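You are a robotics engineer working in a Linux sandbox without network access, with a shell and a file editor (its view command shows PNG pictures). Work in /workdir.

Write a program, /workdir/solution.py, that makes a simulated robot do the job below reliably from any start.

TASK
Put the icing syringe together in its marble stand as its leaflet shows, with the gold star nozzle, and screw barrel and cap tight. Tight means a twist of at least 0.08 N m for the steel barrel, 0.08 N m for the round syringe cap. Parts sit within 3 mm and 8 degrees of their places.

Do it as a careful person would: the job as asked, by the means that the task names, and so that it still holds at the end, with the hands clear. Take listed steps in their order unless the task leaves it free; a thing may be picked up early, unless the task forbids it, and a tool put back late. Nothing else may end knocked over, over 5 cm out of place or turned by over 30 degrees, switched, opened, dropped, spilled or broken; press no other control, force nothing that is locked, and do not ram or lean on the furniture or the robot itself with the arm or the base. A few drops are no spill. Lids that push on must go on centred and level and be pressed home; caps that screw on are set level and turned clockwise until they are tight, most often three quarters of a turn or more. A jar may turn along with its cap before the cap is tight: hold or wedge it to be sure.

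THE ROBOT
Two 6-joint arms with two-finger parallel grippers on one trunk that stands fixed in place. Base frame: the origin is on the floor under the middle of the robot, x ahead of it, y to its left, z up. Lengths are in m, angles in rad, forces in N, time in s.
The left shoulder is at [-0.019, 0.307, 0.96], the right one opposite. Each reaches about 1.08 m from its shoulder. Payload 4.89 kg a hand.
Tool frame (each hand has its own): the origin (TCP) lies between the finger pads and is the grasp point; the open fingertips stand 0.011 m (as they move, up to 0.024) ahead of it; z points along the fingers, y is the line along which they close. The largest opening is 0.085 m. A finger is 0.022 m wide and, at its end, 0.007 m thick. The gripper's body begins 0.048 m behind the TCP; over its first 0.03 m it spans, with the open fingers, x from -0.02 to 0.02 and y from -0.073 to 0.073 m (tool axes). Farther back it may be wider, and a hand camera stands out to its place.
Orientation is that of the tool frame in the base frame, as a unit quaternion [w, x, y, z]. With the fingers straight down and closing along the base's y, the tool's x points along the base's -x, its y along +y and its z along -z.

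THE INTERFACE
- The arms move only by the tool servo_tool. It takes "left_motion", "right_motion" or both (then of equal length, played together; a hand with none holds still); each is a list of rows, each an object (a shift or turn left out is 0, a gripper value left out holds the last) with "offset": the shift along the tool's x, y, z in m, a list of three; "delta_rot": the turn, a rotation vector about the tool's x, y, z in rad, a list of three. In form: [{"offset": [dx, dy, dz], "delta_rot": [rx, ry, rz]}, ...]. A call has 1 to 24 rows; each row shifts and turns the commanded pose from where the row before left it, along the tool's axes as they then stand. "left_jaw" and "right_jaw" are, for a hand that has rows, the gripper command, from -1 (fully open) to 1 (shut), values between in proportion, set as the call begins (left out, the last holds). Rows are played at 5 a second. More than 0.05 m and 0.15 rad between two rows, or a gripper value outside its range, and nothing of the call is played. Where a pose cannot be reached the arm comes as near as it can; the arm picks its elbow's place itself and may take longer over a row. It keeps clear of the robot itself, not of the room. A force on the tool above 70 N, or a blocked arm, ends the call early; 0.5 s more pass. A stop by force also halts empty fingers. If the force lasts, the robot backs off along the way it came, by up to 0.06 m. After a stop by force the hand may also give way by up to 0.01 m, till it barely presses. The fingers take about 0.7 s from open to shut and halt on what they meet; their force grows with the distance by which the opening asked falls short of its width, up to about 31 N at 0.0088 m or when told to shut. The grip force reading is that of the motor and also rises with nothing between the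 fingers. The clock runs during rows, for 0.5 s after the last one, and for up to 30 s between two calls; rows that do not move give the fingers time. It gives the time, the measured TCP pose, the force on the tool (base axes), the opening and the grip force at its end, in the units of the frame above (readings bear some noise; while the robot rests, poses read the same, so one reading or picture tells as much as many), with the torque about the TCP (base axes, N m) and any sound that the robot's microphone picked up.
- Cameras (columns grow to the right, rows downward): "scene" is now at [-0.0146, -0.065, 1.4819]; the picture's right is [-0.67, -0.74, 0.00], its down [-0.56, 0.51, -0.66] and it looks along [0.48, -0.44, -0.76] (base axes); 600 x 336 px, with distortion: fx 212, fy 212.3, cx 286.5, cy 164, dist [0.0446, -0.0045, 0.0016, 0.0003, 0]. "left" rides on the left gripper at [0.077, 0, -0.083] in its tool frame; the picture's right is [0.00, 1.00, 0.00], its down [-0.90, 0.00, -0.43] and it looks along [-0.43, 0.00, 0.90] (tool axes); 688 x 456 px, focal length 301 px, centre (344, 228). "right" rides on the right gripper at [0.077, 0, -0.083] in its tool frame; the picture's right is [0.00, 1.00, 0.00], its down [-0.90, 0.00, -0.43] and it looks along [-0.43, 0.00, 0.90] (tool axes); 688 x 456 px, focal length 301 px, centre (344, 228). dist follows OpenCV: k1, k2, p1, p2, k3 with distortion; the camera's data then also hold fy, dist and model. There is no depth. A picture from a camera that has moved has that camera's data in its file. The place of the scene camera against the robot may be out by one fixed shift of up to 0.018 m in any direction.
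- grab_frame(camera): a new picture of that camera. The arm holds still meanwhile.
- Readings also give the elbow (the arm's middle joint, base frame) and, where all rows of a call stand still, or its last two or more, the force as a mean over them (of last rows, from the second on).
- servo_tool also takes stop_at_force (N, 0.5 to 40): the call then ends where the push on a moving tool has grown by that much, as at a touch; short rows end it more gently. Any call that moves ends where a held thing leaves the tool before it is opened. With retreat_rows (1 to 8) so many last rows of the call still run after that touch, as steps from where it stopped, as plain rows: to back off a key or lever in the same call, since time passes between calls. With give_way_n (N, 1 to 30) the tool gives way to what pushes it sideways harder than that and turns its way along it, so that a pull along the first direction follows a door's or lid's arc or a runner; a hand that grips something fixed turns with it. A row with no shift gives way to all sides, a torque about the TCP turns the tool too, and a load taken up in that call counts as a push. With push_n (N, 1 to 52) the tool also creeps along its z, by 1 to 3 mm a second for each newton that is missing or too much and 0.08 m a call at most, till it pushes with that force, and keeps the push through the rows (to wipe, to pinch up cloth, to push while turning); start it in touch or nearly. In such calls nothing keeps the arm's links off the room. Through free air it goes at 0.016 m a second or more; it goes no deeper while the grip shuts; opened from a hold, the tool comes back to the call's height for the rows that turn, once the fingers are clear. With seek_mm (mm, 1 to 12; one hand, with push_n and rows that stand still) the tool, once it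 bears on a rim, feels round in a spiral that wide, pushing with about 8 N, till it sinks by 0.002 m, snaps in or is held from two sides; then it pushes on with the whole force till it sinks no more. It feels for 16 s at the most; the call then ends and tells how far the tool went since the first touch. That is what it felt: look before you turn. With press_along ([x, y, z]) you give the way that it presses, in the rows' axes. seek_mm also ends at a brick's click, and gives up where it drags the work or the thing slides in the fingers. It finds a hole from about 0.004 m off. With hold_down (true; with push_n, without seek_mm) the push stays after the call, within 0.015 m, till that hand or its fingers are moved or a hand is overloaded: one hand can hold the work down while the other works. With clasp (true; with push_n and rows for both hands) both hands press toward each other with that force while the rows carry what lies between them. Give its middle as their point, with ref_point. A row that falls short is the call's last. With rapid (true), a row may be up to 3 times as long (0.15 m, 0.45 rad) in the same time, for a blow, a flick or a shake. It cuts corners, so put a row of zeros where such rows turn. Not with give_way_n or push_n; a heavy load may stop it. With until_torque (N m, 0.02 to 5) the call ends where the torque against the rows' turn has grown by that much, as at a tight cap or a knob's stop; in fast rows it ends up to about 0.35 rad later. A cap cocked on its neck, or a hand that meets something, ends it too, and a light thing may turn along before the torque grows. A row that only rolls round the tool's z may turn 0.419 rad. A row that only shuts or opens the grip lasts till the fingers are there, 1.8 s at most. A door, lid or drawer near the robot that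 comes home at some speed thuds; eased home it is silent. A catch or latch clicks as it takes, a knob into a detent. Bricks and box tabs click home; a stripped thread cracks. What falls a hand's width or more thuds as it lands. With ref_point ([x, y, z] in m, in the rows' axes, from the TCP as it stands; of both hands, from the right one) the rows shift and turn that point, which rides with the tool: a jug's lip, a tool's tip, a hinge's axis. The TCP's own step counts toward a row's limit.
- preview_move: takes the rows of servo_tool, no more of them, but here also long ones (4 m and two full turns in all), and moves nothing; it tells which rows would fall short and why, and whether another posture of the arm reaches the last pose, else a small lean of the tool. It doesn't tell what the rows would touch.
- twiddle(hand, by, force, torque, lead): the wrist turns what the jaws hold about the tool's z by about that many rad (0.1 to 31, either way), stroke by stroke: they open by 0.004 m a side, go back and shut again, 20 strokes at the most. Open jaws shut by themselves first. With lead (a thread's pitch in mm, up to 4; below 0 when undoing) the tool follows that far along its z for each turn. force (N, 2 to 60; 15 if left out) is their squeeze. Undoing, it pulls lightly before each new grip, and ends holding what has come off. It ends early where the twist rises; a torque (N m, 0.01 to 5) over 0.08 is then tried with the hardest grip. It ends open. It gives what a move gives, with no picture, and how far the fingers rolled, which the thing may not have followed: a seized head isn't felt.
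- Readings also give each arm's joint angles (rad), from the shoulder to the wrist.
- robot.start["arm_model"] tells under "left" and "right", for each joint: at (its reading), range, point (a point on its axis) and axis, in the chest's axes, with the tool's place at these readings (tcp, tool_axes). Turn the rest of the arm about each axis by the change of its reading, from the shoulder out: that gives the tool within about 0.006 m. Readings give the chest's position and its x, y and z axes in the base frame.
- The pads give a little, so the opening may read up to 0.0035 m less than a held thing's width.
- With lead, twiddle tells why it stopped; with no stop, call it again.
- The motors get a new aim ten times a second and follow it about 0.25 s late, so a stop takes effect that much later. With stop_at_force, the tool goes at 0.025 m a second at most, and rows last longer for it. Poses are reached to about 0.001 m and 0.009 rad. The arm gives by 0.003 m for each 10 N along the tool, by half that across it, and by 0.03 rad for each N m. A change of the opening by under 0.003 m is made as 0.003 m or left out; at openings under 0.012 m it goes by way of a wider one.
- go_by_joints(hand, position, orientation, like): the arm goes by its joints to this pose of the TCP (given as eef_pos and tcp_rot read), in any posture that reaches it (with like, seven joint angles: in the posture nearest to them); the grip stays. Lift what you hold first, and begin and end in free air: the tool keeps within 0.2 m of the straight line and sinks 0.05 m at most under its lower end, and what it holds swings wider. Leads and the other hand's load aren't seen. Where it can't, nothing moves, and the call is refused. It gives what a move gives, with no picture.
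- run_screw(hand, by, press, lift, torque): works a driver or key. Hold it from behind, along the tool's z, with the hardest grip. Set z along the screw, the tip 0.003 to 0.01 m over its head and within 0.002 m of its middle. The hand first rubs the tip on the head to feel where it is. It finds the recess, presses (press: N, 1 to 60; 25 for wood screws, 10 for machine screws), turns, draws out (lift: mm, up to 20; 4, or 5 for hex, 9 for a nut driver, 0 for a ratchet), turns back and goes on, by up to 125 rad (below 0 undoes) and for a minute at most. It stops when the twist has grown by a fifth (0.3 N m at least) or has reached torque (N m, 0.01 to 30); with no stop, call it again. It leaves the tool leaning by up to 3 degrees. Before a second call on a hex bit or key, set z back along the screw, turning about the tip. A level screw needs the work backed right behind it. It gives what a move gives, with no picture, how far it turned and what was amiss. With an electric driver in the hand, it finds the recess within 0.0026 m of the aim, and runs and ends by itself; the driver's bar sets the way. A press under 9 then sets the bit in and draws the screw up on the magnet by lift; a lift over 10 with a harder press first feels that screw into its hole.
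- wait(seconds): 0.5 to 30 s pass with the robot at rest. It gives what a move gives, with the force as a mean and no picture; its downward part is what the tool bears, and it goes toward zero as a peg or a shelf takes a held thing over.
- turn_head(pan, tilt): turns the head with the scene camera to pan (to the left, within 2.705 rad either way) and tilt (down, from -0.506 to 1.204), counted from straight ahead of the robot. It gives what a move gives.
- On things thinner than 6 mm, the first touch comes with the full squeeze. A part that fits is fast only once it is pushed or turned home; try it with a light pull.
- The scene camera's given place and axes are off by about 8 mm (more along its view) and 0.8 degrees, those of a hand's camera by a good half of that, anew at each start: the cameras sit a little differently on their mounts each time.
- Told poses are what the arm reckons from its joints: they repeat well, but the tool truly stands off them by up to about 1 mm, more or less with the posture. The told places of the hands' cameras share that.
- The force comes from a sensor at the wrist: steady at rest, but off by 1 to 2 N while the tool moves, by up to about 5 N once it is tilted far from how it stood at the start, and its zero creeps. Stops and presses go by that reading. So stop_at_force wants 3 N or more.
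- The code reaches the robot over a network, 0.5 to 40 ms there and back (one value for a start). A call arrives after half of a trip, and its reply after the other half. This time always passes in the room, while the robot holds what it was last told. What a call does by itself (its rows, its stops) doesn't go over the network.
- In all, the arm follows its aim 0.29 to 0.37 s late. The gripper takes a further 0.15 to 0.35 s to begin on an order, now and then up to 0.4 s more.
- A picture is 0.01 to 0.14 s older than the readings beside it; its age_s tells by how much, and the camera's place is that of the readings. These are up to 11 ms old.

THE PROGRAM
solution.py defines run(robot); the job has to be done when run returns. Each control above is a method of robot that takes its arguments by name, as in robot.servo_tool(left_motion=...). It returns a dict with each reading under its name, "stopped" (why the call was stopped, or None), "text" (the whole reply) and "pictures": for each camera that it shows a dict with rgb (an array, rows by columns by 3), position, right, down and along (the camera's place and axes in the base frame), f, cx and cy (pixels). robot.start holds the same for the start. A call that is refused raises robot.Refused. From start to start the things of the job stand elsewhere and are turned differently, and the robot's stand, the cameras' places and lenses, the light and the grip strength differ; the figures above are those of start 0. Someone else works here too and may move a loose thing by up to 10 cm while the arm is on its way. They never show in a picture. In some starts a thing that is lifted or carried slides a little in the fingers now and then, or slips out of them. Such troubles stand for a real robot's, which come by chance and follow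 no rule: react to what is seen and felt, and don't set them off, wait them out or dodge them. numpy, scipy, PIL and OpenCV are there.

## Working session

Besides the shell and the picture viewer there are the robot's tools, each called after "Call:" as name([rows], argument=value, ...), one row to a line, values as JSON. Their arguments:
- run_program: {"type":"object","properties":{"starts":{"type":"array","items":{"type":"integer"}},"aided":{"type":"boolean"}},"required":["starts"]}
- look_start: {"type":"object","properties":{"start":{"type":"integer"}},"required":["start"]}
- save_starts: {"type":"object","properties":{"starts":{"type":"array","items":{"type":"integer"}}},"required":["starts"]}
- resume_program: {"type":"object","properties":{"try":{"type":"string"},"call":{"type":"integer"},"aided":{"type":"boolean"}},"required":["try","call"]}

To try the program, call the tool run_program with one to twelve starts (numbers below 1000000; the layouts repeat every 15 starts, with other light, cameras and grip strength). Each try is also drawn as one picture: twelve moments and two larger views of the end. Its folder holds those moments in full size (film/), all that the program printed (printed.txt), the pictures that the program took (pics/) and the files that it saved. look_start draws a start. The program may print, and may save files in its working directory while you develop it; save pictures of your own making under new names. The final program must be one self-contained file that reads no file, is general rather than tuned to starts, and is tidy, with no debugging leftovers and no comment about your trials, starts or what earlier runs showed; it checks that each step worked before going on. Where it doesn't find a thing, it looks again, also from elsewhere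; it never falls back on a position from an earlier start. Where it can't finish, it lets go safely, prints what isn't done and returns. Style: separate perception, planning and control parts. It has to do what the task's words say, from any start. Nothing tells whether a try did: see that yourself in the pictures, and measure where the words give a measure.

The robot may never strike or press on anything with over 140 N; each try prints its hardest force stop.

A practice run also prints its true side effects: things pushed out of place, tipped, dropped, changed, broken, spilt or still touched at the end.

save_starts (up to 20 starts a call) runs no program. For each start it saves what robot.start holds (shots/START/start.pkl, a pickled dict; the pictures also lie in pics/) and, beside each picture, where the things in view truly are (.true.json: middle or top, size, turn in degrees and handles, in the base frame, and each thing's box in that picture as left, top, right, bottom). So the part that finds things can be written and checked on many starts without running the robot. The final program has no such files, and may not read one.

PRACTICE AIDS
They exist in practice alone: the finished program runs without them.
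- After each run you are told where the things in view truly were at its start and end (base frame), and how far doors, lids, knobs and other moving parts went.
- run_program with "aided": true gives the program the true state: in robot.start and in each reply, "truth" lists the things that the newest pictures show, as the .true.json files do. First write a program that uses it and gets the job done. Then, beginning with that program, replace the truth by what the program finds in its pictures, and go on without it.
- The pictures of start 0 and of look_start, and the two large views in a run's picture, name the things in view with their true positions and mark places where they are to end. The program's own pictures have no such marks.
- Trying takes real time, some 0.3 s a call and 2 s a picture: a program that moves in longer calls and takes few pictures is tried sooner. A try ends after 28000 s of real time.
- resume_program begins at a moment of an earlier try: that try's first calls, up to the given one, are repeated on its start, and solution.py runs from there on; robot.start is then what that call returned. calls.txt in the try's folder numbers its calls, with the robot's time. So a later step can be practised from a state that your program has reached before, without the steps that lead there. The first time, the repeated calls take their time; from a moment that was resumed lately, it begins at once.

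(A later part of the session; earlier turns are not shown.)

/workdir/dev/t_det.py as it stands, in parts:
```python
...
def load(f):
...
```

View /tmp/m.png

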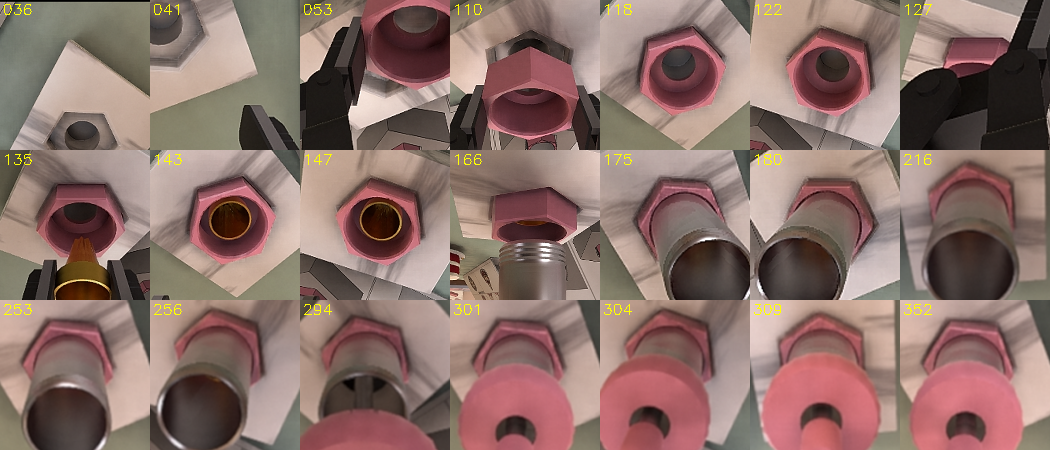

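Call:
run_program(starts=[178,179,180,181,182,183,184])

```text
start 178: the program ran to its end; ended at 439 s after 240 calls; force stops 0; side effects: none; picture: runs/042_start178/film.png
truly, at the start (base frame, m): marble syringe stand middle [0.863, -0.164, 0.765], turned 41.0 degrees; six-sided collar middle [0.518, -0.04, 0.754], turned 89.0 degrees; star nozzle middle [0.627, -0.041, 0.759], turned -17.0 degrees; plunger middle [0.725, -0.289, 0.809], turned 74.0 degrees; steel barrel middle [0.725, -0.125, 0.762], turned -167.0 degrees; round syringe cap middle [0.655, -0.22, 0.749], turned 152.0 degrees; plain nozzle middle [0.633, 0.124, 0.767], turned -45.0 degrees; nozzle block middle [0.612, 0.103, 0.758], turned -45.0 degrees; hulled strawberry middle [0.803, -0.358, 0.761], turned -45.0 degrees; hulled strawberry middle [0.841, -0.396, 0.761], turned 25.0 degrees; hulled strawberry middle [0.88, -0.434, 0.761], turned 95.0 degrees; hulled strawberry middle [0.846, -0.315, 0.761], turned 165.0 degrees; strawberry plate middle [0.863, -0.375, 0.744], turned -45.0 degrees; hulled strawberry middle [0.884, -0.354, 0.761], turned -125.0 degrees; hulled strawberry middle [0.922, -0.392, 0.761], turned -55.0 degrees
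truly, at the end (base frame, m): marble syringe stand middle [0.863, -0.164, 0.765], turned 41.0 degrees; six-sided collar middle [0.863, -0.164, 0.79], turned 38.0 degrees; star nozzle middle [0.862, -0.164, 0.771], turned -32.0 degrees; plunger middle [0.862, -0.164, 0.86], turned 60.0 degrees; steel barrel middle [0.863, -0.164, 0.833], turned -37.0 degrees; round syringe cap middle [0.863, -0.164, 0.881], turned -33.0 degrees; hulled strawberry middle [0.846, -0.315, 0.761], turned 165.0 degrees; small red velvet cake middle [0.993, -0.258, 0.787], turned -45.0 degrees; hulled strawberry middle [0.803, -0.358, 0.761], turned -45.0 degrees; hulled strawberry middle [0.884, -0.354, 0.761], turned -125.0 degrees; hulled strawberry middle [0.841, -0.396, 0.761], turned 25.0 degrees; strawberry plate middle [0.863, -0.375, 0.744], turned -45.0 degrees; icing syringe leaflet middle [0.931, 0.107, 0.873], turned -31.0 degrees; hulled strawberry middle [0.922, -0.392, 0.761], turned -55.0 degrees; hulled strawberry middle [0.88, -0.434, 0.761], turned 95.0 degrees; plain nozzle middle [0.633, 0.124, 0.767], turned -45.0 degrees
The syringe is assembled; barrel and cap are tight.

start 179: the program ran to its end; ended at 458 s after 252 calls; force stops 0; side effects: none; picture: runs/042_start179/film.png
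truly, at the start (base frame, m): marble syringe stand middle [0.763, 0.063, 0.765], turned -4.0 degrees; six-sided collar middle [0.541, 0.054, 0.754], turned -113.0 degrees; star nozzle middle [0.66, -0.095, 0.759], turned -178.0 degrees; plunger middle [0.593, 0.0, 0.809], turned -30.0 degrees; steel barrel middle [0.967, -0.067, 0.762], turned -60.0 degrees; round syringe cap middle [0.747, -0.193, 0.749], turned 83.0 degrees; plain nozzle middle [0.703, 0.195, 0.767], turned -45.0 degrees; nozzle block middle [0.682, 0.174, 0.758], turned -45.0 degrees
truly, at the end (base frame, m): marble syringe stand middle [0.763, 0.063, 0.765], turned -5.0 degrees; six-sided collar middle [0.763, 0.063, 0.79], turned -128.0 degrees; star nozzle middle [0.763, 0.063, 0.771], turned 171.0 degrees; plunger middle [0.762, 0.063, 0.86], turned -43.0 degrees; steel barrel middle [0.763, 0.063, 0.833], turned 38.0 degrees; round syringe cap middle [0.763, 0.063, 0.881], turned -107.0 degrees; plain nozzle middle [0.703, 0.195, 0.767], turned -45.0 degrees; nozzle block middle [0.682, 0.174, 0.758], turned -45.0 degrees; icing syringe leaflet middle [1.029, 0.153, 0.873], turned -45.0 degrees
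The syringe is assembled; barrel and cap are tight.

start 180: the program ran to its end; ended at 532 s after 282 calls; force stops 0; side effects: none; picture: runs/042_start180/film.png
truly, at the start (base frame, m): marble syringe stand middle [0.597, -0.551, 0.765], turned -5.0 degrees; six-sided collar middle [0.568, -0.368, 0.754], turned 111.0 degrees; star nozzle middle [0.455, -0.335, 0.759], turned 81.0 degrees; plunger middle [0.737, -0.519, 0.809], turned -121.0 degrees; steel barrel middle [0.509, -0.447, 0.762], turned -180.0 degrees; round syringe cap middle [0.699, -0.665, 0.749], turned -60.0 degrees; hulled strawberry middle [0.515, -0.771, 0.761], turned -90.0 degrees; hulled strawberry middle [0.575, -0.771, 0.761], turned 120.0 degrees; nozzle block middle [0.705, -0.31, 0.758], turned -90.0 degrees; plain nozzle middle [0.735, -0.31, 0.767], turned -90.0 degrees; hulled strawberry middle [0.515, -0.825, 0.761], turned -20.0 degrees; hulled strawberry middle [0.575, -0.825, 0.761], turned -170.0 degrees; strawberry plate middle [0.545, -0.825, 0.744], turned -90.0 degrees; hulled strawberry middle [0.515, -0.879, 0.761], turned 50.0 degrees
truly, at the end (base frame, m): marble syringe stand middle [0.597, -0.551, 0.765], turned -5.0 degrees; six-sided collar middle [0.597, -0.551, 0.79], turned 51.0 degrees; star nozzle middle [0.597, -0.551, 0.771], turned 72.0 degrees; plunger middle [0.596, -0.551, 0.86], turned -113.0 degrees; steel barrel middle [0.597, -0.551, 0.833], turned 128.0 degrees; round syringe cap middle [0.597, -0.551, 0.881], turned 54.0 degrees; hulled strawberry middle [0.575, -0.771, 0.761], turned 120.0 degrees; hulled strawberry middle [0.515, -0.771, 0.761], turned -90.0 degrees; plain nozzle middle [0.735, -0.31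, 0.767], turned -90.0 degrees; nozzle block middle [0.705, -0.31, 0.758], turned -90.0 degrees; small red velvet cake middle [0.72, -0.835, 0.787], turned -90.0 degrees; icing syringe leaflet middle [0.947, -0.524, 0.873], turned -75.0 degrees; hulled strawberry middle [0.515, -0.825, 0.761], turned -20.0 degrees; strawberry plate middle [0.545, -0.825, 0.744], turned -90.0 degrees; hulled strawberry middle [0.515, -0.879, 0.761], turned 50.0 degrees
Looking again: the collar is no longer where it was.
The syringe is assembled; barrel and cap are tight.

start 181: the program ran to its end; ended at 526 s after 276 calls; force stops 0; side effects: none; picture: runs/042_start181/film.png
truly, at the start (base frame, m): marble syringe stand middle [0.865, -0.088, 0.765], turned -70.0 degrees; six-sided collar middle [0.709, -0.323, 0.754], turned 32.0 degrees; star nozzle middle [0.774, 0.085, 0.759], turned 133.0 degrees; plunger middle [0.796, -0.276, 0.809], turned -147.0 degrees; steel barrel middle [0.581, -0.091, 0.762], turned 179.0 degrees; round syringe cap middle [0.647, -0.173, 0.749], turned 137.0 degrees; plain nozzle middle [0.668, 0.089, 0.767], turned -45.0 degrees; nozzle block middle [0.647, 0.067, 0.758], turned -45.0 degrees; hulled strawberry middle [0.839, -0.393, 0.761], turned -45.0 degrees; hulled strawberry middle [0.881, -0.35, 0.761], turned 165.0 degrees; hulled strawberry middle [0.877, -0.431, 0.761], turned 25.0 degrees
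truly, at the end (base frame, m): marble syringe stand middle [0.865, -0.088, 0.765], turned -70.0 degrees; six-sided collar middle [0.865, -0.088, 0.79], turned 48.0 degrees; plunger middle [0.865, -0.089, 0.86], turned -141.0 degrees; steel barrel middle [0.865, -0.088, 0.833], turned 38.0 degrees; round syringe cap middle [0.865, -0.088, 0.881], turned -44.0 degrees; icing syringe leaflet middle [0.978, 0.091, 0.873], turned -43.0 degrees; plain nozzle middle [0.668, 0.089, 0.767], turned -45.0 degrees; nozzle block middle [0.647, 0.067, 0.758], turned -45.0 degrees; hulled strawberry middle [0.881, -0.35, 0.761], turned 165.0 degrees; small red velvet cake middle [1.029, -0.293, 0.787], turned -45.0 degrees; strawberry plate middle [0.898, -0.41, 0.744], turned -45.0 degrees
Looking again: the barrel is no longer where it was.
The syringe is assembled; barrel and cap are tight.

start 182: the program ran to its end; ended at 519 s after 264 calls; force stops 0; side effects: none; picture: runs/042_start182/film.png
truly, at the start (base frame, m): marble syringe stand middle [0.676, 0.025, 0.765], turned 132.0 degrees; six-sided collar middle [0.535, 0.097, 0.754], turned 128.0 degrees; star nozzle middle [0.681, 0.261, 0.759], turned -81.0 degrees; plunger middle [0.866, 0.042, 0.809], turned -31.0 degrees; steel barrel middle [0.85, -0.078, 0.762], turned 37.0 degrees; round syringe cap middle [0.497, -0.016, 0.749], turned -143.0 degrees; plain nozzle middle [0.633, 0.194, 0.767], turned -45.0 degrees; hulled strawberry middle [0.803, -0.287, 0.761], turned -45.0 degrees; nozzle block middle [0.612, 0.173, 0.758], turned -45.0 degrees; icing syringe leaflet middle [0.903, 0.25, 0.873], turned -48.0 degrees; hulled strawberry middle [0.846, -0.245, 0.761],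 turned 165.0 degrees; hulled strawberry middle [0.841, -0.325, 0.761], turned 25.0 degrees; hulled strawberry middle [0.884, -0.283, 0.761], turned -125.0 degrees; strawberry plate middle [0.863, -0.304, 0.744], turned -45.0 degrees; hulled strawberry middle [0.88, -0.363, 0.761], turned 95.0 degrees; hulled strawberry middle [0.922, -0.321, 0.761], turned -55.0 degrees
truly, at the end (base frame, m): marble syringe stand middle [0.676, 0.025, 0.765], turned 132.0 degrees; six-sided collar middle [0.676, 0.025, 0.79], turned 68.0 degrees; star nozzle middle [0.675, 0.025, 0.771], turned -108.0 degrees; plunger middle [0.675, 0.025, 0.86], turned -44.0 degrees; steel barrel middle [0.676, 0.025, 0.833], turned 117.0 degrees; round syringe cap middle [0.676, 0.025, 0.881], turned 34.0 degrees; plain nozzle middle [0.633, 0.194, 0.767], turned -45.0 degrees; nozzle block middle [0.612, 0.173, 0.758], turned -45.0 degrees; icing syringe leaflet middle [0.903, 0.25, 0.873], turned -48.0 degrees; hulled strawberry middle [0.846, -0.245, 0.761], turned 165.0 degrees; hulled strawberry middle [0.803, -0.287, 0.761], turned -45.0 degrees
The syringe is assembled; barrel and cap are tight.

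start 183: the program ran to its end; ended at 453 s after 241 calls; force stops 0; side effects: none; picture: runs/042_start183/film.png
truly, at the start (base frame, m): marble syringe stand middle [0.654, -0.516, 0.765], turned -94.0 degrees; six-sided collar middle [0.515, -0.518, 0.754], turned -11.0 degrees; star nozzle middle [0.515, -0.378, 0.759], turned 64.0 degrees; plunger middle [0.779, -0.626, 0.809], turned 44.0 degrees; steel barrel middle [0.78, -0.473, 0.762], turned -60.0 degrees; round syringe cap middle [0.505, -0.63, 0.749], turned 165.0 degrees; hulled strawberry middle [0.515, -0.821, 0.761], turned -90.0 degrees; hulled strawberry middle [0.575, -0.821, 0.761], turned 120.0 degrees; hulled strawberry middle [0.515, -0.875, 0.761], turned -20.0 degrees; strawberry plate middle [0.545, -0.875, 0.744], turned -90.0 degrees; hulled strawberry middle [0.575, -0.875, 0.761], turned -170.0 degrees; hulled strawberry middle [0.515, -0.929, 0.761], turned 50.0 degrees
truly, at the end (base frame, m): marble syringe stand middle [0.654, -0.516, 0.765], turned -95.0 degrees; six-sided collar middle [0.654, -0.517, 0.79], turned 22.0 degrees; star nozzle middle [0.654, -0.516, 0.771], turned 59.0 degrees; plunger middle [0.653, -0.516, 0.86], turned 53.0 degrees; steel barrel middle [0.654, -0.517, 0.833], turned 85.0 degrees; round syringe cap middle [0.654, -0.517, 0.881], turned -18.0 degrees; plain nozzle middle [0.735, -0.36, 0.767], turned -90.0 degrees; nozzle block middle [0.705, -0.36, 0.758], turned -90.0 degrees; icing syringe leaflet middle [0.946, -0.535, 0.873], turned -90.0 degrees; hulled strawberry middle [0.575, -0.821, 0.761], turned 120.0 degrees; hulled strawberry middle [0.515, -0.821, 0.761], turned -90.0 degrees
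The syringe is assembled; barrel and cap are tight.

start 184: the program ran to its end; ended at 433 s after 237 calls; force stops 0; side effects: none; picture: runs/042_start184/film.png
truly, at the start (base frame, m): marble syringe stand middle [0.81, -0.008, 0.765], turned -36.0 degrees; six-sided collar middle [0.617, 0.063, 0.754], turned -87.0 degrees; star nozzle middle [0.774, 0.154, 0.759], turned -35.0 degrees; plunger middle [0.884, 0.07, 0.809], turned -75.0 degrees; steel barrel middle [0.547, -0.027, 0.762], turned 106.0 degrees; round syringe cap middle [0.877, -0.108, 0.749], turned 112.0 degrees; plain nozzle middle [0.703, 0.195, 0.767], turned -45.0 degrees; nozzle block middle [0.682, 0.174, 0.758], turned -45.0 degrees; hulled strawberry middle [0.874, -0.287, 0.761], turned -45.0 degrees; hulled strawberry middle [0.912, -0.325, 0.761], turned 25.0 degrees; hulled strawberry middle [0.917, -0.244, 0.761], turned 165.0 degrees; strawberry plate middle [0.934, -0.304, 0.744], turned -45.0 degrees; hulled strawberry middle [0.95, -0.363, 0.761], turned 95.0 degrees; hulled strawberry middle [0.955, -0.282, 0.761], turned -125.0 degrees
truly, at the end (base frame, m): marble syringe stand middle [0.81, -0.008, 0.765], turned -36.0 degrees; six-sided collar middle [0.81, -0.008, 0.79], turned -99.0 degrees; star nozzle middle [0.81, -0.008, 0.771], turned -42.0 degrees; plunger middle [0.81, -0.009, 0.86], turned -82.0 degrees; steel barrel middle [0.81, -0.008, 0.833], turned -34.0 degrees; round syringe cap middle [0.81, -0.008, 0.881], turned -52.0 degrees; plain nozzle middle [0.703, 0.195, 0.767], turned -45.0 degrees; nozzle block middle [0.682, 0.174, 0.758], turned -45.0 degrees; icing syringe leaflet middle [0.97, 0.206, 0.873],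 turned -43.0 degrees; hulled strawberry middle [0.917, -0.244, 0.761], turned 165.0 degrees; hulled strawberry middle [0.874, -0.287, 0.761], turned -45.0 degrees; hulled strawberry middle [0.955, -0.282, 0.761], turned -125.0 degrees; hulled strawberry middle [0.912, -0.325, 0.761], turned 25.0 degrees; small red velvet cake middle [1.064, -0.187, 0.787], turned -45.0 degrees
The syringe is assembled; barrel and cap are tight.
```

```bash
cd /workdir; cmp solution.py runs/042_start184/solution.py && cmp solution.py old/solution_041.py && echo same; python3 - <<'EOF'
import glob,json,cv2,numpy as np
fs=sorted(glob.glob('/workdir/runs/042_start181/pics/*.png')); c=np.array([0.865,-0.088,0.80]); ims=[]
for f in fs:
    try: j=json.load(open(f[:-4]+'.json'))
    except Exception: continue
    R=np.array([j[k] for k in('right','down','along')]); p=R@(c-np.array(j['position']))
    if not 0.1<p[2]<0.27 or 'scene' in f: continue
    u=np.array([j['cx'],j['cy']])+j['f']*p[:2]/p[2]
    if not(40<u[0]<648 and 30<u[1]<426): continue
    z=130/(j['f']*0.1/p[2]); A=np.array([[z,0,65-z*u[0]],[0,z,65-z*u[1]]])
    ims.append(cv2.warpAffine(cv2.imread(f),A,(130,130),flags=cv2.INTER_CUBIC))
ims=ims[3:17]; ims+=[ims[0]*0]*(-len(ims)%7)
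cv2.imwrite('/tmp/m.png',np.vstack([np.hstack(ims[i:i+7]) for i in range(0,len(ims),7)]))
EOF
```

```text
same
```

View /tmp/m.png

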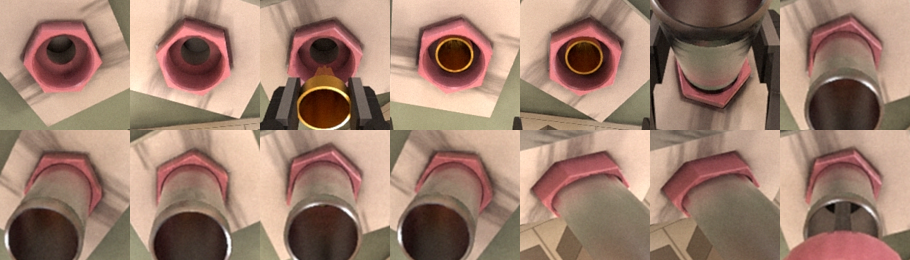

